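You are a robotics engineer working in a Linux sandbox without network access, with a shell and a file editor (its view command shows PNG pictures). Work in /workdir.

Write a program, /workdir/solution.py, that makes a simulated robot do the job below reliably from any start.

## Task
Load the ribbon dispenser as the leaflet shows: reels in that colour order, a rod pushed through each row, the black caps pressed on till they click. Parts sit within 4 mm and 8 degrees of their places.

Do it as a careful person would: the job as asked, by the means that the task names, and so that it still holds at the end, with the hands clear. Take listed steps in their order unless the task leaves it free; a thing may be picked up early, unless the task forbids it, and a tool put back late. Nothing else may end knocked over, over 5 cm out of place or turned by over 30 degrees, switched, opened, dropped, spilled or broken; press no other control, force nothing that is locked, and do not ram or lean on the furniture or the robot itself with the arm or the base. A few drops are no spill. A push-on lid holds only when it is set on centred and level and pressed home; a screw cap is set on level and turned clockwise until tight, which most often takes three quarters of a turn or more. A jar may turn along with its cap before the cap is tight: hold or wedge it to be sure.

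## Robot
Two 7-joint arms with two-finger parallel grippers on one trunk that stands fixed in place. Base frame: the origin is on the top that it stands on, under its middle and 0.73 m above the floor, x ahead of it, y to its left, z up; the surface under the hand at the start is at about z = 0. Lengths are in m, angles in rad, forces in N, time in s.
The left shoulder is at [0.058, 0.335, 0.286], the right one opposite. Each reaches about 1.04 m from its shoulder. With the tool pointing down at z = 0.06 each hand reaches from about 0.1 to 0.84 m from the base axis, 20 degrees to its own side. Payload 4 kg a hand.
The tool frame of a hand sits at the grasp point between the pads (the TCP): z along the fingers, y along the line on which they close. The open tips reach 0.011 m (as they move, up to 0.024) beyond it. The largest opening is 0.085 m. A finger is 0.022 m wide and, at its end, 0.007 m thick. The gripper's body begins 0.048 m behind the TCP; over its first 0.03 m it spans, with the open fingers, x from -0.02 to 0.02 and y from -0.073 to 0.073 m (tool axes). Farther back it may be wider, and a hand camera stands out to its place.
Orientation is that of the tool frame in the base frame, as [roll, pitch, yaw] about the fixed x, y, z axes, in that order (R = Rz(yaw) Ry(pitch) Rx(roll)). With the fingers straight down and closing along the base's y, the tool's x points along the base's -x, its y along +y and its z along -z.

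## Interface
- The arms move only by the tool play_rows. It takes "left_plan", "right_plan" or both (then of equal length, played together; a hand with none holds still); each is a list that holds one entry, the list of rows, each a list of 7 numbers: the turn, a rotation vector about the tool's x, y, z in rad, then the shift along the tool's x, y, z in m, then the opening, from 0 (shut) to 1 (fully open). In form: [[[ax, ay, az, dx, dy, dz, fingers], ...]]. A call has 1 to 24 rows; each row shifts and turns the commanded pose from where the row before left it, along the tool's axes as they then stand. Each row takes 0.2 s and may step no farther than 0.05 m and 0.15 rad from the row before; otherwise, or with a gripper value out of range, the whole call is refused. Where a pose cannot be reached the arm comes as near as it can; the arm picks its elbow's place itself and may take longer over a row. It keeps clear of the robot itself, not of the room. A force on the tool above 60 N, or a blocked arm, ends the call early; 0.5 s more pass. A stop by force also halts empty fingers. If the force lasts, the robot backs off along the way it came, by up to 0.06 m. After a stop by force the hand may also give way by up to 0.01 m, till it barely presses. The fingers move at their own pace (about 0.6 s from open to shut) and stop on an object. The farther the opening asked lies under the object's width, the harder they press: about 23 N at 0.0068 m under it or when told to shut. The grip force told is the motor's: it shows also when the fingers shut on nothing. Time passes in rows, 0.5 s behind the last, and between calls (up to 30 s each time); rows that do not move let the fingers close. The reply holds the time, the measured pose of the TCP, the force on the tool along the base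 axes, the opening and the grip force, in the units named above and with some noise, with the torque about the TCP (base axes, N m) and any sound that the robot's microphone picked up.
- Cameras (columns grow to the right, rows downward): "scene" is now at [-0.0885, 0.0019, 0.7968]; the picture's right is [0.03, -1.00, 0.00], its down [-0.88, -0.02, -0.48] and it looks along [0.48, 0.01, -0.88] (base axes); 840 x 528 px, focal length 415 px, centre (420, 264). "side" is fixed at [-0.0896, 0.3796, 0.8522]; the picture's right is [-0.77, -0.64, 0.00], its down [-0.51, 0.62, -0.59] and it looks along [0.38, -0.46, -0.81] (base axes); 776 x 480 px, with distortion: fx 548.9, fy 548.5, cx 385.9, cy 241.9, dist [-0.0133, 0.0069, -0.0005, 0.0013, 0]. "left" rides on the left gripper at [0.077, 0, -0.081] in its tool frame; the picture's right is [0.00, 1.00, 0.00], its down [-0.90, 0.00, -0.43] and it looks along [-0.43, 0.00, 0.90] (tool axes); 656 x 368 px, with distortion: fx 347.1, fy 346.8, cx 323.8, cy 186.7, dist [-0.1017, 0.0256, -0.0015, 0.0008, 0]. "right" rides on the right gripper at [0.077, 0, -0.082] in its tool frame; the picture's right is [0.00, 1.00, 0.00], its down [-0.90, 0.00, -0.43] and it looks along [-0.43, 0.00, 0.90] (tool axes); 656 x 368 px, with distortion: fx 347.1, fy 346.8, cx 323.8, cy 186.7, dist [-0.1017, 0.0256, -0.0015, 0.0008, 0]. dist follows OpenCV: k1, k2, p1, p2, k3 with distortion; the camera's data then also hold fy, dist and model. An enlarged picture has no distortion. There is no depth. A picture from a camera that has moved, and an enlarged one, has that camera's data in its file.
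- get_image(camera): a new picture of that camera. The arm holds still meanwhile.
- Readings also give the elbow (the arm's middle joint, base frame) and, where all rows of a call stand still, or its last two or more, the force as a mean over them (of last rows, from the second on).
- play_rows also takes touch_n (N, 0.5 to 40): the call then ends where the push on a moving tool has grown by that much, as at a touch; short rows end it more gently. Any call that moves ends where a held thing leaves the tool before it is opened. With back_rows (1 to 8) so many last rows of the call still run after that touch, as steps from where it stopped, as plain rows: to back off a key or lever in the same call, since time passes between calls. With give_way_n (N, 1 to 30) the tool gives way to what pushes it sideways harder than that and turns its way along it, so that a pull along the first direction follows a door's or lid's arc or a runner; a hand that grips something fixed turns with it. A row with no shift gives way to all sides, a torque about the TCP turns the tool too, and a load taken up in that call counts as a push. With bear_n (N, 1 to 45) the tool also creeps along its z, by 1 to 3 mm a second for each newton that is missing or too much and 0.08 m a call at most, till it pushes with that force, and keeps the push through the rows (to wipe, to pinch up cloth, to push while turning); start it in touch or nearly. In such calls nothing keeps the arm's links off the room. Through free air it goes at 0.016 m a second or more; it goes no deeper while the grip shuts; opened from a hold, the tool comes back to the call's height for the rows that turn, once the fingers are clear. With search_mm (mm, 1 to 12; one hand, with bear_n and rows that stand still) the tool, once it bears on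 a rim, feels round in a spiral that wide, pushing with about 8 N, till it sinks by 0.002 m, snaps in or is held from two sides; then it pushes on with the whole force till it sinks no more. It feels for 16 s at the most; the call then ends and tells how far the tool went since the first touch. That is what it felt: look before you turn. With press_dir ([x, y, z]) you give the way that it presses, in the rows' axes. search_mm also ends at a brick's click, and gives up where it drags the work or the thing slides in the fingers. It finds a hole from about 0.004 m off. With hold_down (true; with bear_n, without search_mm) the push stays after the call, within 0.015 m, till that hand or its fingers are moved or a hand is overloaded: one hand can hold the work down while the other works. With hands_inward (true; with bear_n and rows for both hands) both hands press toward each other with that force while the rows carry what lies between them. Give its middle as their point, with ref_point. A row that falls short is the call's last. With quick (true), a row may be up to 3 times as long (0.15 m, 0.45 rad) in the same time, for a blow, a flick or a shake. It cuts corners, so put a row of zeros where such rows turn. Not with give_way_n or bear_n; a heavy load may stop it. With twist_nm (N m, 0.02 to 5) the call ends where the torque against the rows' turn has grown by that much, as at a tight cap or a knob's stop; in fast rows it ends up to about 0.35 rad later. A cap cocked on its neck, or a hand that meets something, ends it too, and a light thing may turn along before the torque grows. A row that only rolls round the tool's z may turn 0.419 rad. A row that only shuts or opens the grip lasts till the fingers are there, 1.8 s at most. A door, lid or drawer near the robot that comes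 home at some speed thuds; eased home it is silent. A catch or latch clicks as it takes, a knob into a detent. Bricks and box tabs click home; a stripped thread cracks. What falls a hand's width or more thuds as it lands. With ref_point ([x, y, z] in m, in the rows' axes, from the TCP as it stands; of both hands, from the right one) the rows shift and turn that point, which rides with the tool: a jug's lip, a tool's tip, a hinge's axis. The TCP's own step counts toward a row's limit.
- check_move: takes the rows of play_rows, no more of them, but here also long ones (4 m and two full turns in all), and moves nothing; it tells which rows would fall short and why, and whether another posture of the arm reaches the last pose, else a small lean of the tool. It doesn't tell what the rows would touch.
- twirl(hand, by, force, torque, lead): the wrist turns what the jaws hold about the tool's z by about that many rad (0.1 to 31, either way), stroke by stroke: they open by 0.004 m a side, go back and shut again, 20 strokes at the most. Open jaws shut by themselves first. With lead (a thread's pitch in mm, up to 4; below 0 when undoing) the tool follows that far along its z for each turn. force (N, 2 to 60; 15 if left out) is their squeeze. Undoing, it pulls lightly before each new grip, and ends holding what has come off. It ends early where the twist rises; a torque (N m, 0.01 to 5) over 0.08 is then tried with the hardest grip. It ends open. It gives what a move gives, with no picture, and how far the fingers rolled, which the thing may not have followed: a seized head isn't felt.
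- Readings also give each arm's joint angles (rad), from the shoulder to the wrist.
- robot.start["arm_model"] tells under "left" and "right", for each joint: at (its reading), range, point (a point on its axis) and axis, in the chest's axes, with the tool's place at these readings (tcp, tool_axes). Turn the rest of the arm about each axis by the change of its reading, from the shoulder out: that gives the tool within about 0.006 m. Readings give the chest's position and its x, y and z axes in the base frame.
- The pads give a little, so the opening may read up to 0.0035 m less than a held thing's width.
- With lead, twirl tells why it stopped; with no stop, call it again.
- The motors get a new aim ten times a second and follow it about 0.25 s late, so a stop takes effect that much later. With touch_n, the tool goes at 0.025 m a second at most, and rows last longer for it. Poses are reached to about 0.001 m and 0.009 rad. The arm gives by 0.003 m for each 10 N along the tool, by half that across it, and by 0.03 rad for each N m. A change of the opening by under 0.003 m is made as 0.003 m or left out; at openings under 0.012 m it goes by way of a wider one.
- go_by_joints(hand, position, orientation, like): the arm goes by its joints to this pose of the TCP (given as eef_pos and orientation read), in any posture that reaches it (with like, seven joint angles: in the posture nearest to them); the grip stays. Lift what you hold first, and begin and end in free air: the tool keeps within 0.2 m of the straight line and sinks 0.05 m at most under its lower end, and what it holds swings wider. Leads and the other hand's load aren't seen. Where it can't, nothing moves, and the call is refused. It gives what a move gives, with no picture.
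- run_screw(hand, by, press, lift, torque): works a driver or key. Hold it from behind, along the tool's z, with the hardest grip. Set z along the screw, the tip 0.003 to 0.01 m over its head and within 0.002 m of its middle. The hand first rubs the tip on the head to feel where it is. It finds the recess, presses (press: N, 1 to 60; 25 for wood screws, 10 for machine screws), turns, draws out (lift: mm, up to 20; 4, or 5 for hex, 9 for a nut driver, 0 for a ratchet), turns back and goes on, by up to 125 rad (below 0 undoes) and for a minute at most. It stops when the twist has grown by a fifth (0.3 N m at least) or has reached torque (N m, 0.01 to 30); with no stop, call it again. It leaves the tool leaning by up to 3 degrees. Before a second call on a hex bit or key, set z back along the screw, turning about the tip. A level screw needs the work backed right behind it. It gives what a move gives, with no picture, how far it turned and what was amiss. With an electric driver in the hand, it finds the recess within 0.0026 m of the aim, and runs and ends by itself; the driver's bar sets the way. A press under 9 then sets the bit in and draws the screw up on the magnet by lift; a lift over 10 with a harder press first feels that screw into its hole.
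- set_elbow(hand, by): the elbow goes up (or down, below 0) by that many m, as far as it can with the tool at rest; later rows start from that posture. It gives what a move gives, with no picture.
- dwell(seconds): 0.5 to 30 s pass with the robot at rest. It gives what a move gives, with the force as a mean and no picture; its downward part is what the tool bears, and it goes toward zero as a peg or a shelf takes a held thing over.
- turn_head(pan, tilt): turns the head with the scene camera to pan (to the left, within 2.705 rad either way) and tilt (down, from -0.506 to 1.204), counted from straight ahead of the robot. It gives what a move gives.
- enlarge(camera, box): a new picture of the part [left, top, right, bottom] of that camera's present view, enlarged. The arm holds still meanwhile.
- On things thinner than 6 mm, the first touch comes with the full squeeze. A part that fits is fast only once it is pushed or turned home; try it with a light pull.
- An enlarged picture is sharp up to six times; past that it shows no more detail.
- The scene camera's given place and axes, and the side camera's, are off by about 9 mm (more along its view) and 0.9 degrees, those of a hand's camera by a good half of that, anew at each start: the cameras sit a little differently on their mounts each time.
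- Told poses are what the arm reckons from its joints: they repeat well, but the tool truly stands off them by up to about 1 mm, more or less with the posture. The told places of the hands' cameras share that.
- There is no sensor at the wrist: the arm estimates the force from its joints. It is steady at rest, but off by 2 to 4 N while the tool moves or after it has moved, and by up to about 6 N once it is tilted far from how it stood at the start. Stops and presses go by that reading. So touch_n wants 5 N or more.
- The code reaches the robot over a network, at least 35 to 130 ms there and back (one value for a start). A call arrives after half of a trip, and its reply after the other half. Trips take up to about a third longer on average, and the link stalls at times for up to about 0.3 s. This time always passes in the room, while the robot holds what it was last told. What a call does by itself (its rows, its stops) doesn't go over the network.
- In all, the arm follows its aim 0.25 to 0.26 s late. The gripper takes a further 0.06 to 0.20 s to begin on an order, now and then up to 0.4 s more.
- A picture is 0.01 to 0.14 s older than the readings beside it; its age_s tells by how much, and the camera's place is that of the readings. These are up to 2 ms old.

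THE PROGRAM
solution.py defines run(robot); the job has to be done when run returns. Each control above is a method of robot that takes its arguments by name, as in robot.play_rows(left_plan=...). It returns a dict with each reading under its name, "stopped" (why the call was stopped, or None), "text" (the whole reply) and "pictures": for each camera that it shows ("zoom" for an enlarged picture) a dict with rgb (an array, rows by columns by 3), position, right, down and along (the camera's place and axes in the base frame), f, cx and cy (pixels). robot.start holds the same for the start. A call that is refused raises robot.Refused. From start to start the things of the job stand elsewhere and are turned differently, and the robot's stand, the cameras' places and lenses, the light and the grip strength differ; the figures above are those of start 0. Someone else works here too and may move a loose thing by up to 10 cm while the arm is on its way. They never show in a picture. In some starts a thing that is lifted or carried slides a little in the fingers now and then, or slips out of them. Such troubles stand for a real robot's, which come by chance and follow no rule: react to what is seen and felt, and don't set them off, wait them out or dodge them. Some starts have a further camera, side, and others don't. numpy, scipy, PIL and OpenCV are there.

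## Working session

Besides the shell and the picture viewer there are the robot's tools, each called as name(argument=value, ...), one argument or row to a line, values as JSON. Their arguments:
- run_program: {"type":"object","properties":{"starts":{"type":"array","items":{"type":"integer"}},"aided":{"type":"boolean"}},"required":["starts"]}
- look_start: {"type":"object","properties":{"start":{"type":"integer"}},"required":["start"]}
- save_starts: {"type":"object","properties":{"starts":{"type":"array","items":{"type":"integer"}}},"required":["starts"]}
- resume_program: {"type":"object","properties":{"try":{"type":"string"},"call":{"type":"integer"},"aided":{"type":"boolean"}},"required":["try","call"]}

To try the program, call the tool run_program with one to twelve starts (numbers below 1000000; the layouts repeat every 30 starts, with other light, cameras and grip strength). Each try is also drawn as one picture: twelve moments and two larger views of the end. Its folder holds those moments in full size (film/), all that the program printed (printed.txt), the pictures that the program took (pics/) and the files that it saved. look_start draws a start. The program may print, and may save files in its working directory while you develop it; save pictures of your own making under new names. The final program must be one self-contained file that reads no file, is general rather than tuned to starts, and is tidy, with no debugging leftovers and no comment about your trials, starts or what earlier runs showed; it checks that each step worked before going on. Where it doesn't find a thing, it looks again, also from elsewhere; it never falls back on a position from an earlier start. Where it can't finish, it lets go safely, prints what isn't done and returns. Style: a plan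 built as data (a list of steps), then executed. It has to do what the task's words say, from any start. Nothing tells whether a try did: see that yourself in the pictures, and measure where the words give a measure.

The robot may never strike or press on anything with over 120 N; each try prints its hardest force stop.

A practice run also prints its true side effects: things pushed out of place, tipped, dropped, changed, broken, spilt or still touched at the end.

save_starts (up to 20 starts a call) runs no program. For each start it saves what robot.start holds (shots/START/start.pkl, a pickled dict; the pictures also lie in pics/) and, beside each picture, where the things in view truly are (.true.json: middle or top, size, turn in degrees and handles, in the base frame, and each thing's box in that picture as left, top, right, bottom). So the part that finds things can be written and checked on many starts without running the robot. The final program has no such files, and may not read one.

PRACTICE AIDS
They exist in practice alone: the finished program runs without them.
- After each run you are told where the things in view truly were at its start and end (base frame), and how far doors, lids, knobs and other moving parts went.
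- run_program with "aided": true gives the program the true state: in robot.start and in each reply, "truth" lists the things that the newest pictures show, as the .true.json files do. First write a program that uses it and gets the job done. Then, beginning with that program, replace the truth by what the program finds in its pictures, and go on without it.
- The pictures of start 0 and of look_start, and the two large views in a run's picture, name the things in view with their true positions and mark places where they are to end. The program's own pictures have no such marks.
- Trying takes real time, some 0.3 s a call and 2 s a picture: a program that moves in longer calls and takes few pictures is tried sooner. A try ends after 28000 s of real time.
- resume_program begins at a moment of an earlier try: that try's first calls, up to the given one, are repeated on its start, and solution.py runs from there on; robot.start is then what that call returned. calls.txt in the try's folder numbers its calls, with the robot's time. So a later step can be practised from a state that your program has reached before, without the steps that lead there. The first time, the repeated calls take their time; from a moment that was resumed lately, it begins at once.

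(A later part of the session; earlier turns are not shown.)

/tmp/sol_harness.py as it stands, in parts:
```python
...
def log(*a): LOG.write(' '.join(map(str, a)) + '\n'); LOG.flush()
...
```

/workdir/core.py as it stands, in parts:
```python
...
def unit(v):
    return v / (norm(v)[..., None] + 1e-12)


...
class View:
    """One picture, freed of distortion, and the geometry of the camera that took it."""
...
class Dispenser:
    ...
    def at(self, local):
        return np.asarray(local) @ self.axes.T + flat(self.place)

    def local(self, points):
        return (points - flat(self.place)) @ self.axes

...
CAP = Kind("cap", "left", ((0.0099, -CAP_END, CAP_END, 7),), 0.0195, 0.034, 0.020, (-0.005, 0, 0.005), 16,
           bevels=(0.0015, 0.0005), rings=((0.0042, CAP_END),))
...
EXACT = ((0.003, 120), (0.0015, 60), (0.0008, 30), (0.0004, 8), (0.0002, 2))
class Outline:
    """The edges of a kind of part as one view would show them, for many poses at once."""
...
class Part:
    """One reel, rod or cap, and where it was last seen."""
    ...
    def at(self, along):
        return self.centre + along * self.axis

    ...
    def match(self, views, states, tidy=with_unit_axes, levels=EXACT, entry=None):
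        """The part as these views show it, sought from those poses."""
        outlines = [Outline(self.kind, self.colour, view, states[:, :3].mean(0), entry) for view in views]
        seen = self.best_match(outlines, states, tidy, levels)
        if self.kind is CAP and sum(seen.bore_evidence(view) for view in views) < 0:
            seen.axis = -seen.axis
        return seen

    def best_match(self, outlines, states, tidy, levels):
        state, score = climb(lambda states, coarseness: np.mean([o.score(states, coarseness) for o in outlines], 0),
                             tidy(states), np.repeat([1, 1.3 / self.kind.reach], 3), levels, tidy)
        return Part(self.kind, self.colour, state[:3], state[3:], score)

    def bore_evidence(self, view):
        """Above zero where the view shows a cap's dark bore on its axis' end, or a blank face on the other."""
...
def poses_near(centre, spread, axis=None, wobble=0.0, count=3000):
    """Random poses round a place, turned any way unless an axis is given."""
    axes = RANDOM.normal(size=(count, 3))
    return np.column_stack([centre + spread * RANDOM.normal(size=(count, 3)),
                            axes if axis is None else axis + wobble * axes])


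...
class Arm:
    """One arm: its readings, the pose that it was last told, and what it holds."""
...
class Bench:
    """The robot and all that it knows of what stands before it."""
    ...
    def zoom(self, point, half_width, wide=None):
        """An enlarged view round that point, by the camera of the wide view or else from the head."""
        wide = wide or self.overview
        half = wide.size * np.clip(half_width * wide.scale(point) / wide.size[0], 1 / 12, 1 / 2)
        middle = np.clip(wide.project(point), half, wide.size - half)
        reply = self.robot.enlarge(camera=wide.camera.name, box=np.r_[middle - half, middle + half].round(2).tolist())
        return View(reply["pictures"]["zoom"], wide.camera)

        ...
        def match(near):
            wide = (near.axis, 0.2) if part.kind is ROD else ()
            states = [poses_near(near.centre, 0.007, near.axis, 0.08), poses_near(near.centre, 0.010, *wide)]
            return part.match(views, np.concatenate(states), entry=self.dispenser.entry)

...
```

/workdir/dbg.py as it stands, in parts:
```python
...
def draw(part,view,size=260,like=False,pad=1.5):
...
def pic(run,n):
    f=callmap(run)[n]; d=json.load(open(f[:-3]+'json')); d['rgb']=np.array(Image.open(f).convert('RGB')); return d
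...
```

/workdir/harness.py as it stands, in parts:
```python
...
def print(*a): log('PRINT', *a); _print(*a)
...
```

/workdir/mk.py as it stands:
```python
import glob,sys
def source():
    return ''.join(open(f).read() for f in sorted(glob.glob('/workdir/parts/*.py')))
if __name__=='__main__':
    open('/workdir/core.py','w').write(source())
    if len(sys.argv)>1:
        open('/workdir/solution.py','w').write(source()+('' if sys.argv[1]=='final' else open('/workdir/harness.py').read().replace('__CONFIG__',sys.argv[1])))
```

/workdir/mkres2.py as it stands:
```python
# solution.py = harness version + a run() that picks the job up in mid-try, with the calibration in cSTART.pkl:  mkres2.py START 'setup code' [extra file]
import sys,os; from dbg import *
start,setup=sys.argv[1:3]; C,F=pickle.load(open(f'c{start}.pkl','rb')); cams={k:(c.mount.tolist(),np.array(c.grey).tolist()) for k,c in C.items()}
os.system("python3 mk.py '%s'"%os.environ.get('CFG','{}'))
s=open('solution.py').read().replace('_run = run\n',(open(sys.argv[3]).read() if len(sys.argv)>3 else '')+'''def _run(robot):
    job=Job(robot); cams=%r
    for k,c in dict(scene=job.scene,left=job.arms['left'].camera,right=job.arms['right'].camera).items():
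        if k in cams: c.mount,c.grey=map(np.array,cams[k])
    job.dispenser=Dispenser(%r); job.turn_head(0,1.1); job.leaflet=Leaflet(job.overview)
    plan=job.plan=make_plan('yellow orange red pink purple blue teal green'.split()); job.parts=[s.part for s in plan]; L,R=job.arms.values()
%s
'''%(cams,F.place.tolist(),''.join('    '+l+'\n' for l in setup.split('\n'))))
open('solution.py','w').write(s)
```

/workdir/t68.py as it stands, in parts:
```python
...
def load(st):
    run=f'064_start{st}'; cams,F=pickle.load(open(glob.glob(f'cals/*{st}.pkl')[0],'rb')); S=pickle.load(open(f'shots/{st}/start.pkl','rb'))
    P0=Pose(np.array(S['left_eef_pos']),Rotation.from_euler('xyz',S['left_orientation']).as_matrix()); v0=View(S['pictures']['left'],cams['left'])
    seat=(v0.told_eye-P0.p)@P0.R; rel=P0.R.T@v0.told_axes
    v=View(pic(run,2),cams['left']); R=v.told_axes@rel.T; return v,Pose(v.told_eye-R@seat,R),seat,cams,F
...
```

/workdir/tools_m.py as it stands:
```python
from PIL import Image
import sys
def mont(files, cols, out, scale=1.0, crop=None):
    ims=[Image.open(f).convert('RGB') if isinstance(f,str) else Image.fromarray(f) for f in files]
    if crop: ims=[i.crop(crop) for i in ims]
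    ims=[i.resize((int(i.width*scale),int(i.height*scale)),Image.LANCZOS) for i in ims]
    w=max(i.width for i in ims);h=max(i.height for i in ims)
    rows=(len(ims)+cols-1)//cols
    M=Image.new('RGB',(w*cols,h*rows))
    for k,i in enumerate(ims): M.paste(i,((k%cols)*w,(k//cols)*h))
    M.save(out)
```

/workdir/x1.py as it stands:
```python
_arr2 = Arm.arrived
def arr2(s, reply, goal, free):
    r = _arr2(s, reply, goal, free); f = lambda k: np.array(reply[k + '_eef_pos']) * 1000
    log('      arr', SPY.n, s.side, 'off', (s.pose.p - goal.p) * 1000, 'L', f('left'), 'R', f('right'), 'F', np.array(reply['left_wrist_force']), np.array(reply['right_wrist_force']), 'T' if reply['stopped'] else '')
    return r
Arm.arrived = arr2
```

View /workdir/v.png

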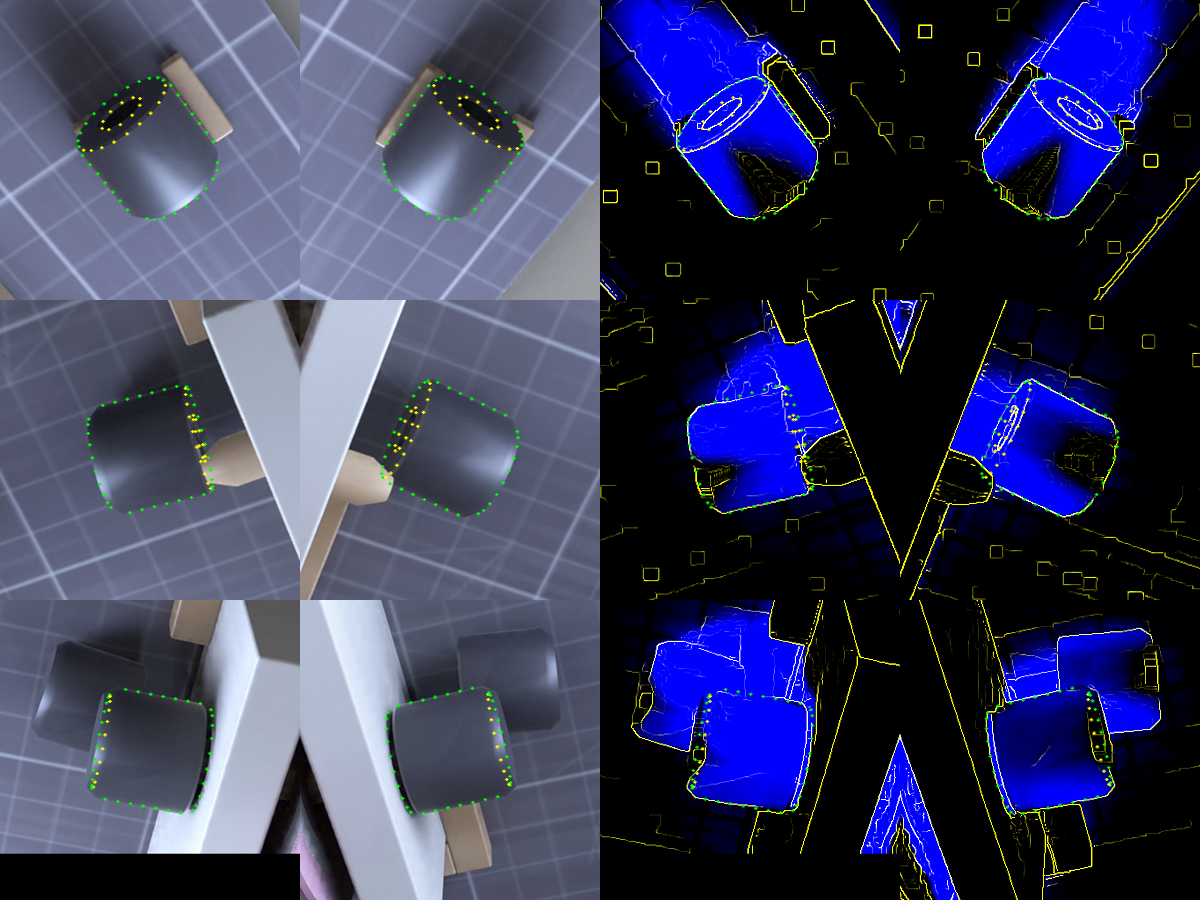

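```bash
cd /workdir; timeout 400 python3 - <<'E'
from dbg import *
r='068_start101102'
cams,F=pickle.load(open('c101102.pkl','rb'))
V=[View(pic(r,n),cams['left']) for n in (308,312)]
c=np.array([.170,.159,.024])
O=[Outline(CAP,'black',v,c) for v in V]
for ax in (Y,Y,Y,Y,unit(Y+.4*X),X,-Y):
    s=Part(CAP,'black').best_match(O,np.concatenate([poses_near(c,.007,ax,.08),poses_near(c,.01)]),with_unit_axes,EXACT)
    print(np.round(ax,1),round(s.score,2),s.centre*1000,np.round(s.axis,2).tolist(),[round(float(s.bore_evidence(v)),3) for v in V])
V=[View(pic(r,n),cams['left']) for n in (372,378)]
c=F.at([.04,.086,.042])
for k in range(4):
    s=Part(CAP,'black').match(V,np.concatenate([poses_near(c,.007,-Y,.08),poses_near(c,.01)]))
    print('tip',round(s.score,2),s.centre*1000,np.round(s.axis,2).tolist())
E
cat > x2.py <<'E'
_loc2 = Bench.locate
def loc2(s, part):
    _loc2(s, part)
    if STEP.tries == 1 and STEP.row == 'far': part.axis = -part.axis; log('   REVERSED')
Bench.locate = loc2
E
cat x1.py >> x2.py
python3 mkres2.py 101102 'job.track_dispenser()
for s in plan[:10]: job.note_done(s); s.tries=1
try: job.perform(plan[10]); print("pressed")
except Trouble as t: print(t)
job.free_hands()' x2.py
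```

```text
[0. 1. 0.] 0.6 [172.4 158.8  21.5] [0.0, 1.0, 0.06] [0.023, 0.023]
[0. 1. 0.] 0.6 [172.5 158.8  21.4] [0.01, 1.0, 0.06] [0.022, 0.022]
[0. 1. 0.] 0.6 [172.4 158.8  21.5] [0.01, 1.0, 0.06] [0.022, 0.022]
[0. 1. 0.] 0.69 [172.5 159.6  21.5] [0.01, -1.0, 0.04] [0.039, 0.039]
[0.4 0.9 0. ] 0.69 [172.5 159.7  21.5] [0.01, -1.0, 0.04] [0.039, 0.039]
[1. 0. 0.] 0.59 [172.5 158.7  21.5] [0.01, 1.0, 0.06] [0.023, 0.022]
[-0. -1. -0.] 0.69 [172.5 159.6  21.6] [0.01, -1.0, 0.04] [0.039, 0.039]
tip 0.49 [339.8  47.5  25.9] [0.02, 1.0, -0.03]
tip 0.5 [340.8  47.5  28.8] [0.02, 1.0, -0.02]
tip 0.49 [334.8  48.   27.7] [0.0, 1.0, 0.04]
tip 0.5 [335.3  48.3  28.8] [0.01, -1.0, -0.09]
```

resume_program(
  try="068_start101102",
  call=302,
)

```text
start 101102: the program ran to its end; ended at 612 s after 49 calls; force stops 0; side effects: none; picture: runs/069_start101102/film.png
truly, at the start (base frame, m): green ribbon reel middle [0.242, 0.296, 0.036], turned 0.0 degrees; teal ribbon reel middle [0.337, 0.14, 0.036], turned 0.0 degrees; blue ribbon reel middle [0.242, 0.192, 0.036], turned 0.0 degrees; purple ribbon reel middle [0.337, 0.244, 0.036], turned 0.0 degrees; wooden rod middle [0.203, -0.238, 0.027], turned -157.0 degrees; pink ribbon reel middle [0.242, 0.244, 0.036], turned 0.0 degrees; red ribbon reel middle [0.337, 0.296, 0.036], turned 0.0 degrees; orange ribbon reel middle [0.242, 0.14, 0.036], turned 0.0 degrees; yellow ribbon reel middle [0.337, 0.192, 0.036], turned 0.0 degrees; wooden rod middle [0.161, -0.238, 0.027], turned -157.0 degrees; black end cap middle [0.172, 0.104, 0.022], turned 0.0 degrees; black end cap middle [0.172, 0.159, 0.022], turned 0.0 degrees; ribbon leaflet middle [0.558, 0.0, 0.133], turned -89.0 degrees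; ribbon dispenser middle [0.285, -0.02, 0.036], turned -90.0 degrees; ribbon work board middle [0.275, -0.02, 0.013], turned -90.0 degrees
truly, at the end (base frame, m): green ribbon reel middle [0.245, 0.029, 0.042], turned -180.0 degrees; teal ribbon reel middle [0.246, -0.004, 0.042], turned 0.0 degrees; blue ribbon reel middle [0.246, -0.035, 0.042], turned 180.0 degrees; purple ribbon reel middle [0.245, -0.068, 0.042], turned -180.0 degrees; wooden rod middle [0.325, -0.025, 0.041], turned 180.0 degrees; pink ribbon reel middle [0.325, 0.029, 0.042], turned -180.0 degrees; red ribbon reel middle [0.326, -0.004, 0.042], turned 0.0 degrees; orange ribbon reel middle [0.326, -0.035, 0.042], turned 0.0 degrees; yellow ribbon reel middle [0.326, -0.067, 0.042], turned 0.0 degrees; wooden rod middle [0.245, -0.025, 0.041], turned -180.0 degrees; black end cap middle [0.172, 0.104, 0.022], turned 0.0 degrees; black end cap middle [0.325, 0.064, 0.041], turned 174.0 degrees
pressed
```

```bash
cd /workdir; grep -v 'squeeze\|  arr' runs/069_start101102/log.txt | cut -c1-170; grep ' arr' runs/069_start101102/log.txt | sed -n '8,24p' | cut -c1-170; timeout 300 python3 - <<'E'
from dbg import *
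r='068_start101102'
cams,F=pickle.load(open('c101102.pkl','rb'))
ims=[]
for n in (328,337,412):
    z=View(pic(r,n),cams['left']); c=F.at([.04,.118,.042])
    for ax in (-Y,Y):
        O=[Outline(CAP,'black',z,c)]
        s=Part(CAP,'black').best_match(O,poses_near(c,.006,ax,.2),with_unit_axes,EXACT)
        print(n,z.told_eye*1000,round(s.score,2),(F.local(s.centre)-[.04,.118,.042])*1000,np.round(s.axis,2).tolist(),round(float(s.bore_evidence(z)),3))
        ims.append(draw(s,z,300,pad=2.2))
mont(ims,3,'v.png',1)
E
```

```text
   fit [3] scene 0.62 [286.1 -18.8  -0.4] 
STEP black cap of the far row try 1 call 3 t 530.0 real 2 cpu 1
   sightings [4, 5] black cap 0.54[169 159  28] 0.52[169 105  28] 0.51[286  34  28] 0.45[235  10  28]
   sightings [4, 5] black cap 0.56[169 158  28] 0.55[169 105  28] 0.51[286  34  28] 0.45[235  10  28]
   inspect [9, 13] black cap score 0.58 at [172.5 158.8  21.3] axis [0.01, 1.0, 0.06] 
   REVERSED
   GRASP black cap axis [1.0, -0.0, 0.0] tilt 0.21 room 2.5
   feel left 16 calls 1 True [ 0.6 -0.5  0. ] F [-1.8  2.2 -0.4] w 34.5
   fit [19] scene 0.61 [286.2 -18.8  -0.2] 
   feel right 23 calls 1 True [-0.5 -0.4  0.3] F [-1.9 -0.5  1.1] w 0.0
   feel right 24 calls 1 True [-0.4 -5.2  0.2] F [-0.7 -0.6  0.6] w 0.0
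   check_hold [26] black cap score 0.59 at [327.   99.1  42.2] axis [-0.0, -0.99, 0.11] 
   feel left 28 calls 1 True [-0.1  1.4 -0.1] F [-0.8  4.3 -0.5] w 18.9
   feel left 32 calls 1 True [-0.8 -0.  -0.4] F [-1.8  1.   1.7] w 0.0
   feel left 33 calls 1 True [-0.1  1.8 -0.1] F [-1.3  4.9  0.9] w 0.0
   call 38 heard snap stopped None
   STRAIGHTEN call 47 left [0.9, -0.08, 1.07, 1.73, 0.07, 1.45, 1.72]
PRINT pressed
END calls 49 t 611.7 real 73
      arr 17 left off [ 0.1 -0.4  0.8] L [176.5 162.2  43.1] R [ 360.8 -399.   360. ] F [-2.6  1.8  1.9] [-0.8  1.4 -0.3] 
      arr 18 left off [0.3 0.3 0.7] L [176.7 162.9  73. ] R [ 360.8 -399.   360. ] F [-1.8  1.6 -1.3] [-0.7  1.3 -0.5] 
      arr 20 left off [ 0.3 -0.1 -0. ] L [326.3 103.2  62.8] R [ 360.7 -399.   360.1] F [-0.9  1.4 -0.7] [-0.8  1.3 -0.5] 
      arr 21 right off [-0.4 -0.5 -0.6] L [326.  103.3  62.9] R [ 336.4 -226.1  187.5] F [-0.9  1.1 -0.6] [-0.4  0.3  0.5] 
      arr 22 right off [-0.3  0.   0.2] L [326.1 103.4  62.9] R [ 325.6 -146.7   97.7] F [-1.   1.  -0.7] [-1.   1.3  0.4] 
      arr 23 right off [-0.5 -0.4  0.3] L [326.1 103.4  62.9] R [ 325.4 -147.1   57.8] F [-0.9  1.2 -0.5] [-1.9 -0.5  1.1] 
      arr 24 right off [-0.4 -5.2  0.2] L [326.1 103.4  62.9] R [ 325.5 -134.9   57.7] F [-1.   1.2 -0.6] [-0.7 -0.6  0.6] T
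      arr 27 left off [-0.1  0.1  0.1] L [325.1  84.7  63. ] R [ 325.5 -134.9   57.7] F [-2.2  2.5 -1.2] [-0.6 -0.5  0.4] 
      arr 28 left off [-0.1  1.4 -0.1] L [325.1  67.   62.8] R [ 325.4 -135.3   57.6] F [-0.8  4.3 -0.5] [-0.6 -1.7  0.5] 
      arr 29 left off [-0.1 -0.3 -0.3] L [325.1  65.3  62.6] R [ 325.3 -134.9   57.7] F [-1.1  2.1 -1.1] [-1.2 -0.4  1. ] 
      arr 30 left off [ 0.5 -0.  -0.1] L [325.7  65.6 107.8] R [ 325.4 -134.9   57.6] F [-1.   1.1 -1.3] [-0.9 -0.3  0.7] 
      arr 31 left off [-0.2 -0.  -0.4] L [325.8  97.2  96.3] R [ 325.4 -134.9   57.6] F [-1.5  1.1 -0.4] [-0.9 -0.5  0.6] 
      arr 32 left off [-0.8 -0.  -0.4] L [325.2  97.2  56.3] R [ 325.4 -134.9   57.6] F [-1.8  1.   1.7] [-0.9 -0.2  0.9] 
      arr 33 left off [-0.1  1.8 -0.1] L [325.9  84.5  56.6] R [ 325.5 -135.4   57.6] F [-1.3  4.9  0.9] [-0.9 -2.   1.1] 
      arr 42 left off [0.1 0.8 0.5] L [326.2 108.9 107.5] R [ 324.6 -159.2   58.3] F [-1.5  0.7 -1.3] [-0.5  1.5  0. ] 
      arr 43 right off [-0.  -0.2  0.5] L [326.1 108.4 107.2] R [ 324.8 -175.6  105.8] F [-1.8  0.6 -1.1] [-1.7  0.6  0.7] 
      arr 44 left off [ 0.5 -0.  -0.3] L [326.6 108.4 159.7] R [ 324.6 -175.2  105.3] F [-2.2  0.4 -1. ] [-1.8  0.5  0.5] 
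328 [326.9 177.1 143.8] 0.5 [0.1 3.  1.7] [0.02, -0.98, -0.2] -0.143
328 [326.9 177.1 143.8] 0.59 [ 0.5 -0.1 -2.1] [-0.0, 0.99, 0.13] 0.126
337 [325.7   5.5 124.2] 0.53 [ 0.2  3.7 -3. ] [0.03, -0.99, -0.1] 0.118
337 [325.7   5.5 124.2] 0.5 [ 0.7  2.7 -3.4] [-0.03, 0.97, 0.26] -0.078
412 [327.5  27.9 143.7] 0.51 [ 0.5 -0.2  0.8] [0.07, -1.0, -0.02] 0.08
412 [327.5  27.9 143.7] 0.48 [ 0.2  0.7 -1.3] [0.11, 0.99, -0.06] -0.097
```

View /workdir/v.png

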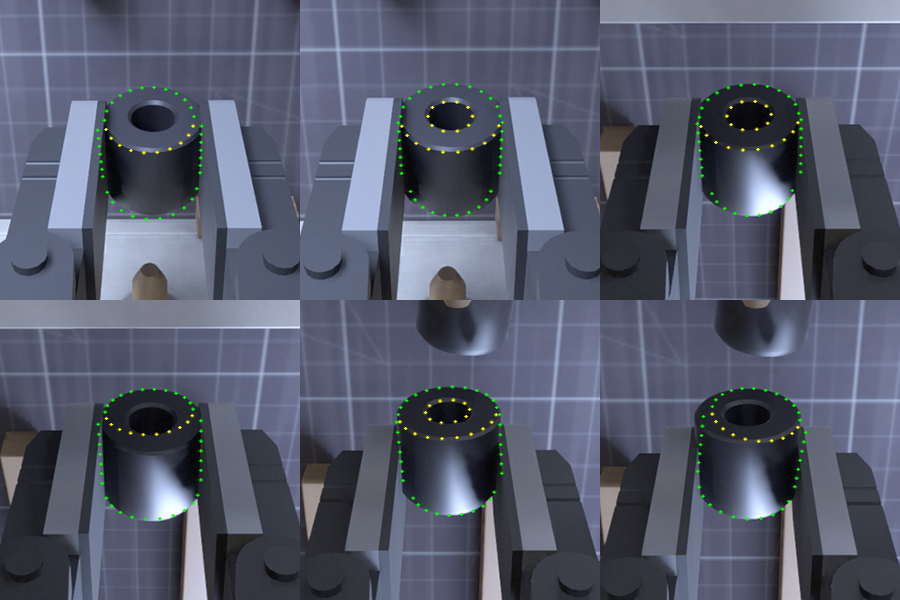

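```bash
cd /workdir; cat > x2.py <<'E'
_loc2 = Bench.locate
def loc2(s, part):
    _loc2(s, part)
    if STEP.tries == 1 and STEP.row == 'far' and part.axis[1] < 0: part.axis = -part.axis; log('   REVERSED')
Bench.locate = loc2
_nh = Arm.note_hold
def nh(s, seen):
    _nh(s, seen); log('   hold', s.hold.centre * 1000, np.round(s.hold.axis, 2).tolist())
Arm.note_hold = nh
E
cat x1.py >> x2.py
python3 mkres2.py 101102 'job.track_dispenser()
for s in plan[:10]: job.note_done(s); s.tries=1
try: job.perform(plan[10]); print("pressed")
except Trouble as t: print(t)
job.free_hands()' x2.py
```

```text
(no output)
```

resume_program(
  try="068_start101102",
  call=302,
)

```text
start 101102: the program ran to its end; ended at 609 s after 46 calls; force stops 0; side effects: none; picture: runs/070_start101102/film.png
truly, at the start (base frame, m): green ribbon reel middle [0.242, 0.296, 0.036], turned 0.0 degrees; teal ribbon reel middle [0.337, 0.14, 0.036], turned 0.0 degrees; blue ribbon reel middle [0.242, 0.192, 0.036], turned 0.0 degrees; purple ribbon reel middle [0.337, 0.244, 0.036], turned 0.0 degrees; wooden rod middle [0.203, -0.238, 0.027], turned -157.0 degrees; pink ribbon reel middle [0.242, 0.244, 0.036], turned 0.0 degrees; red ribbon reel middle [0.337, 0.296, 0.036], turned 0.0 degrees; orange ribbon reel middle [0.242, 0.14, 0.036], turned 0.0 degrees; yellow ribbon reel middle [0.337, 0.192, 0.036], turned 0.0 degrees; wooden rod middle [0.161, -0.238, 0.027], turned -157.0 degrees; black end cap middle [0.172, 0.104, 0.022], turned 0.0 degrees; black end cap middle [0.172, 0.159, 0.022], turned 0.0 degrees; ribbon leaflet middle [0.558, 0.0, 0.133], turned -89.0 degrees; ribbon dispenser middle [0.285, -0.02, 0.036], turned -90.0 degrees; ribbon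 work board middle [0.275, -0.02, 0.013], turned -90.0 degrees
truly, at the end (base frame, m): green ribbon reel middle [0.245, 0.029, 0.042], turned 180.0 degrees; teal ribbon reel middle [0.246, -0.004, 0.042], turned 0.0 degrees; blue ribbon reel middle [0.246, -0.035, 0.042], turned 180.0 degrees; purple ribbon reel middle [0.245, -0.068, 0.042], turned 180.0 degrees; wooden rod middle [0.325, -0.025, 0.041], turned 180.0 degrees; pink ribbon reel middle [0.325, 0.029, 0.042], turned -180.0 degrees; red ribbon reel middle [0.326, -0.004, 0.042], turned 0.0 degrees; orange ribbon reel middle [0.326, -0.035, 0.042], turned 0.0 degrees; yellow ribbon reel middle [0.326, -0.067, 0.042], turned 0.0 degrees; wooden rod middle [0.245, -0.025, 0.041], turned -180.0 degrees; black end cap middle [0.294, 0.09, 0.022], turned 180.0 degrees; black end cap middle [0.172, 0.159, 0.022], turned 0.0 degrees
the black cap needs a better grip
```

```bash
cd /workdir; grep -v 'squeeze\|sightings' runs/070_start101102/log.txt | cut -c1-150 | sed -n '8,60p'
```

```text
   REVERSED
   GRASP black cap axis [-1.0, -0.0, 0.0] tilt 0.10 room 4.6
      arr 14 left off [-0.1 -0.1 -0.4] L [180.  102.2  96.4] R [ 360.8 -399.   360. ] F [-1.3  1.5  0.8] [-0.8  1.4 -0.5] 
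      arr 15 left off [0.7 0.6 0.2] L [178.3 102.1  72.2] R [ 360.8 -399.   360. ] F [-1.7  1.5 -0.3] [-0.6  1.5 -0.3] 
      arr 16 left off [ 0.5  0.6 -0.3] L [175.1 101.2  41.8] R [ 360.8 -399.   360. ] F [-0.8  1.2  0.1] [-0.8  1.3 -0.4] 
   feel left 16 calls 1 True [ 0.5  0.6 -0.3] F [-0.8  1.2  0.1] w 34.5
      arr 17 left off [-0.5 -0.2  0.2] L [174.1 100.4  42.3] R [ 360.8 -399.   360. ] F [-2.1  0.1 -0.1] [-0.8  1.4 -0.4] 
   hold [-5.2 -0.  20.1] [-1.0, 0.0, 0.0]
      arr 18 left off [-0.2  0.1  0.5] L [174.4 100.7  72.6] R [ 360.8 -399.   360. ] F [-2.   0.9 -0.9] [-0.7  1.4 -0.3] 
   fit [19] scene 0.53 [286.2 -18.9  -0.1] 
      arr 20 left off [-0.1  0.3  0. ] L [221.8 102.  110. ] R [ 360.8 -399.   360. ] F [-1.4  0.7 -0.6] [-0.7  1.3 -0.3] 
      arr 21 left off [ 1.2  0.  -0.1] L [279.9 102.9 109.9] R [ 360.8 -399.   360. ] F [-0.3  0.4 -0.8] [-0.8  1.3 -0.5] 
      arr 22 left off [ 0.3 -0.2 -0.2] L [279.5 102.7 109.8] R [ 360.7 -399.   360.1] F [-0.1  0.  -0.3] [-0.8  1.3 -0.4] 
   ELBOW call 22 left [ 90.  150.9 665. ] [125.9 197.8 680.1]
      arr 23 left off [-0.4  0.6 -0.4] L [325.6 104.5  61.7] R [ 360.7 -399.   360.1] F [-1.1  0.6  0.3] [-0.7  1.2 -0.4] 
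      arr 24 right off [-0.7 -0.4 -0. ] L [325.5 104.5  62. ] R [ 336.1 -226.   188.1] F [-1.1  0.7  0.2] [-0.9 -0.4  0.5] 
      arr 25 right off [-0.1  0.3 -0.4] L [325.5 104.5  62.1] R [ 325.8 -146.4   97.1] F [-1.2  0.7  0.3] [-0.9 -0.1  1. ] 
      arr 26 right off [-0.4 -0.2  0.3] L [325.5 104.4  62.1] R [ 325.5 -146.9   57.8] F [-1.   0.5  0.2] [-1.2  0.   2.3] 
   feel right 26 calls 1 True [-0.4 -0.2  0.3] F [-1.2  0.   2.3] w 0.0
      arr 27 right off [-0.7 -5.2 -0.2] L [325.5 104.5  62.1] R [ 325.2 -134.9   57.3] F [-1.   0.5  0.1] [-0.5 -0.8  0.9] T
   feel right 27 calls 1 True [-0.7 -5.2 -0.2] F [-0.5 -0.8  0.9] w 0.0
   check_hold [29] black cap score 0.49 at [326.2  99.5  38.7] axis [-0.0, 0.99, 0.16] 
   hold [-5.  0. 23.] [0.99, 0.0, -0.16]
PRINT the black cap needs a better grip
      arr 30 left off [-0.8  0.6  0.3] L [325.  104.7  92.2] R [ 325.2 -135.    57.3] F [-0.7  1.5 -1.1] [ 0.1 -0.7  0.3] 
      arr 31 right off [ 0.8 -0.3  0.6] L [325.1 104.7  91.8] R [ 325.9 -152.1  105. ] F [-1.   1.7 -0.8] [-1.9  0.5  0.4] 
      arr 32 right off [ 0.1 -0.8  0.5] L [325.1 104.7  91.8] R [ 325.5 -152.7  160.5] F [-1.   1.7 -0.9] [ 0.6  0.8 -0.1] 
      arr 33 right off [ 0.9  0.  -0.3] L [325.1 104.6  91.8] R [ 360.9 -400.   359.7] F [-0.9  1.5 -0.8] [-1.4  1.1  0.1] 
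   check_hold [35] black cap score 0.66 at [325.9 100.   70. ] axis [-0.0, 1.0, 0.04] 
   hold [-4.7  0.  22.2] [1.0, -0.0, -0.04]
      arr 36 left off [-0.3  0.3 -0.1] L [325.2 104.7  91.9] R [ 361.  -399.9  359.6] F [-1.6  2.1 -0.8] [-1.5  1.   0.1] 
   ELBOW call 36 left [134.2 133.1 650. ] [177.2 190.  664.9]
      arr 37 left off [ 0.3 -0.   0.2] L [296.3  96.3  69.1] R [ 361.  -399.9  359.6] F [-1.1  2.4  0.1] [-1.4  1.   0.1] 
      arr 38 left off [ 0.5  0.3 10.7] L [296.5  96.6  42.6] R [ 361.  -399.8  359.6] F [-1.1  3.1  2.4] [-1.3  1.   0. ] T
      arr 39 left off [-0.3 -0.5  0.3] L [295.7  95.8  45.9] R [ 361.  -399.9  359.6] F [-0.9  1.7 -0.1] [-1.5  1.1  0. ] 
      arr 40 left off [-0.3 -0.5 10.7] L [295.7  95.8  42.6] R [ 361.  -399.9  359.6] F [-0.9  2.   1.5] [-1.3  1.   0.2] T
   feel left 38 calls 3 False [-0.3 -0.5 10.7] F [-0.9  2.   1.5] w 19.6
      arr 41 left off [ 0.   0.  -0.1] L [295.7  95.8  42.5] R [ 361.  -399.9  359.6] F [-0.6  1.7  0.8] [-1.4  1.1  0. ] 
      arr 42 left off [-0.5 -0.1  0.7] L [295.2  97.8  93.3] R [ 361.  -399.9  359.5] F [-1.3  0.9 -0.8] [-1.3  1.1  0. ] 
      arr 43 left off [ 0.2 -0.2 -0.3] L [295.7  97.7 159.7] R [ 361.  -399.9  359.5] F [-1.8 -0.1 -0.5] [-1.4  1.2  0.2] 
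      arr 44 left off [ 0.2 -0.3 -0.4] L [317.9 201.4 228.3] R [ 361.  -399.8  359.6] F [-0.9  0.7 -1.3] [-1.4  1.  -0.2] 
      arr 45 left off [ 1.  -0.4  0.9] L [342.9 314.6 304.6] R [ 361.  -399.9  359.6] F [-1.3  1.1 -0.3] [-1.4  1.   0.3] 
      arr 46 left off [0.  0.2 0.2] L [360.  400.2 360.2] R [ 361.  -399.8  359.6] F [-0.9  0.2 -1.4] [-1.6  1.1  0. ] 
END calls 46 t 608.8 real 59
```

```bash
cd /workdir; python3 mkres2.py 101102 'for s in plan[:10]: job.note_done(s); s.tries=1
step=plan[10]; globals()["STEP"]=step; arm=L; L.opening=R.opening=0; way=job.dispenser.way
step.part.centre=job.dispenser.at([.04,.120,.040]); step.part.axis=-way; arm.note_hold(step.part); arm.part=step.part; arm.held_width=arm.width
error=job.check_hold(arm); log(error*1000)
goal=job.usable(arm,step).moved(HOLE_OFFSETS[1]-error)
arm.go(goal.moved(0.016*way),step=0.01); job.look_at(arm,arm.held(arm.pose))
arm.feel(goal.moved(-0.003*way),8,0.0045,0.002); job.look_at(arm,arm.held(arm.pose)); job.zoom(arm.held(arm.pose).centre,0.04)
arm.release(); job.look_at(arm,step.part); arm.go(arm.aim.moved(0.045*Z),step=0.02); job.look_at(arm,step.part)' x2.py
```

```text
(no output)
```

resume_program(
  try="068_start101102",
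  call=335,
)

```text
start 101102: the program ran to its end; ended at 615 s after 21 calls; force stops 0; side effects: none; picture: runs/071_start101102/film.png
truly, at the start (base frame, m): green ribbon reel middle [0.242, 0.296, 0.036], turned 0.0 degrees; teal ribbon reel middle [0.337, 0.14, 0.036], turned 0.0 degrees; blue ribbon reel middle [0.242, 0.192, 0.036], turned 0.0 degrees; purple ribbon reel middle [0.337, 0.244, 0.036], turned 0.0 degrees; wooden rod middle [0.203, -0.238, 0.027], turned -157.0 degrees; pink ribbon reel middle [0.242, 0.244, 0.036], turned 0.0 degrees; red ribbon reel middle [0.337, 0.296, 0.036], turned 0.0 degrees; orange ribbon reel middle [0.242, 0.14, 0.036], turned 0.0 degrees; yellow ribbon reel middle [0.337, 0.192, 0.036], turned 0.0 degrees; wooden rod middle [0.161, -0.238, 0.027], turned -157.0 degrees; black end cap middle [0.172, 0.104, 0.022], turned 0.0 degrees; black end cap middle [0.172, 0.159, 0.022], turned 0.0 degrees; ribbon leaflet middle [0.558, 0.0, 0.133], turned -89.0 degrees; ribbon dispenser middle [0.285, -0.02, 0.036], turned -90.0 degrees; ribbon work board middle [0.275, -0.02, 0.013], turned -90.0 degrees
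truly, at the end (base frame, m): green ribbon reel middle [0.245, 0.029, 0.042], turned 180.0 degrees; teal ribbon reel middle [0.246, -0.004, 0.042], turned 0.0 degrees; blue ribbon reel middle [0.246, -0.035, 0.042], turned 180.0 degrees; purple ribbon reel middle [0.245, -0.068, 0.042], turned 180.0 degrees; wooden rod middle [0.325, -0.033, 0.041], turned 180.0 degrees; pink ribbon reel middle [0.325, 0.028, 0.042], turned 180.0 degrees; red ribbon reel middle [0.326, -0.004, 0.042], turned 0.0 degrees; orange ribbon reel middle [0.326, -0.035, 0.042], turned 0.0 degrees; yellow ribbon reel middle [0.326, -0.067, 0.042], turned 0.0 degrees; wooden rod middle [0.245, -0.025, 0.041], turned 180.0 degrees; black end cap middle [0.172, 0.104, 0.022], turned 0.0 degrees; black end cap middle [0.32, 0.066, 0.022], turned 165.0 degrees; ribbon dispenser middle [0.285, -0.02, 0.036], turned -90.0 degrees; ribbon work board middle [0.275, -0.02, 0.013], turned -90.0 degrees; ribbon leaflet middle [0.558, 0.0, 0.133], turned -89.0 degrees
```

```bash
cd /workdir; cat runs/071_start101102/log.txt | cut -c1-150; ls runs/071_start101102/pics/*zoom.png; python3 - <<'E'
from dbg import *
fs=sorted(glob.glob('runs/071_start101102/pics/*zoom.png'))
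ims=[cv2.resize(np.uint8(255*(np.array(Image.open(f).convert('RGB'))/255)**.7),(492,300)) for f in fs[-6:]]
mont(ims,3,'v.png',0.9)
E
```

```text
   hold [ 0.4 -0.  20. ] [0.98, -0.0, -0.2]
   check_hold [4] black cap score 0.52 at [326.2 102.1  39.3] axis [-0.0, -1.0, -0.09] 
   hold [-0.8 -0.  21. ] [0.99, 0.0, -0.11]
[ 0.2 -0.   0. ]
      arr 5 left off [-0.3 -0.5 -0.2] L [325.5  79.   65.1] R [ 326.6 -138.    57.6] F [-0.4  0.8 -1.1] [-0.9  0.6  0.8] 
      arr 8 left off [-0.7  6.8 -0.9] L [325.1  67.3  64.4] R [ 327.1 -139.6   57.8] F [-2.4  2.2 -0.9] [-1.8  0.8  0.6] T
      arr 9 left off [0.4 0.6 0.2] L [326.1  70.9  65.5] R [ 327.  -139.8   57.7] F [-1.8  0.6 -1.7] [-1.8  0.8  0.4] 
      arr 10 left off [0.  5.1 0.3] L [325.8  65.6  65.6] R [ 327.1 -142.1   58. ] F [-2.1  2.4 -1.9] [-0.9 -1.3  0.3] T
      arr 11 left off [0.3 0.2 0.3] L [326.   68.8  65.6] R [ 327.1 -141.7   57.8] F [-1.2  0.3 -1.9] [-1.2  0.  -0.1] 
      arr 12 left off [ 0.2  3.8 -0.3] L [326.   64.3  65. ] R [ 327.  -143.3   57.8] F [-1.5  3.  -1.4] [-0.7  0.4  0.2] T
   feel left 8 calls 5 True [ 0.2  3.8 -0.3] F [-1.5  3.  -1.4] w 19.1
      arr 16 left off [0.  0.  0.2] L [326.   64.3  65.2] R [ 326.9 -143.2   57.6] F [-2.   2.5 -1.9] [-1.   0.7  0.1] 
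      arr 19 left off [0.  0.2 0.2] L [326.   64.5 110.2] R [ 327.  -143.2   57.7] F [ 0.7  0.4 -2.3] [-0.9  0.8  0. ] 
END calls 21 t 614.9 real 17
runs/071_start101102/pics/384_zoom.png
runs/071_start101102/pics/387_zoom.png
runs/071_start101102/pics/394_zoom.png
runs/071_start101102/pics/395_zoom.png
runs/071_start101102/pics/398_zoom.png
runs/071_start101102/pics/401_zoom.png
```

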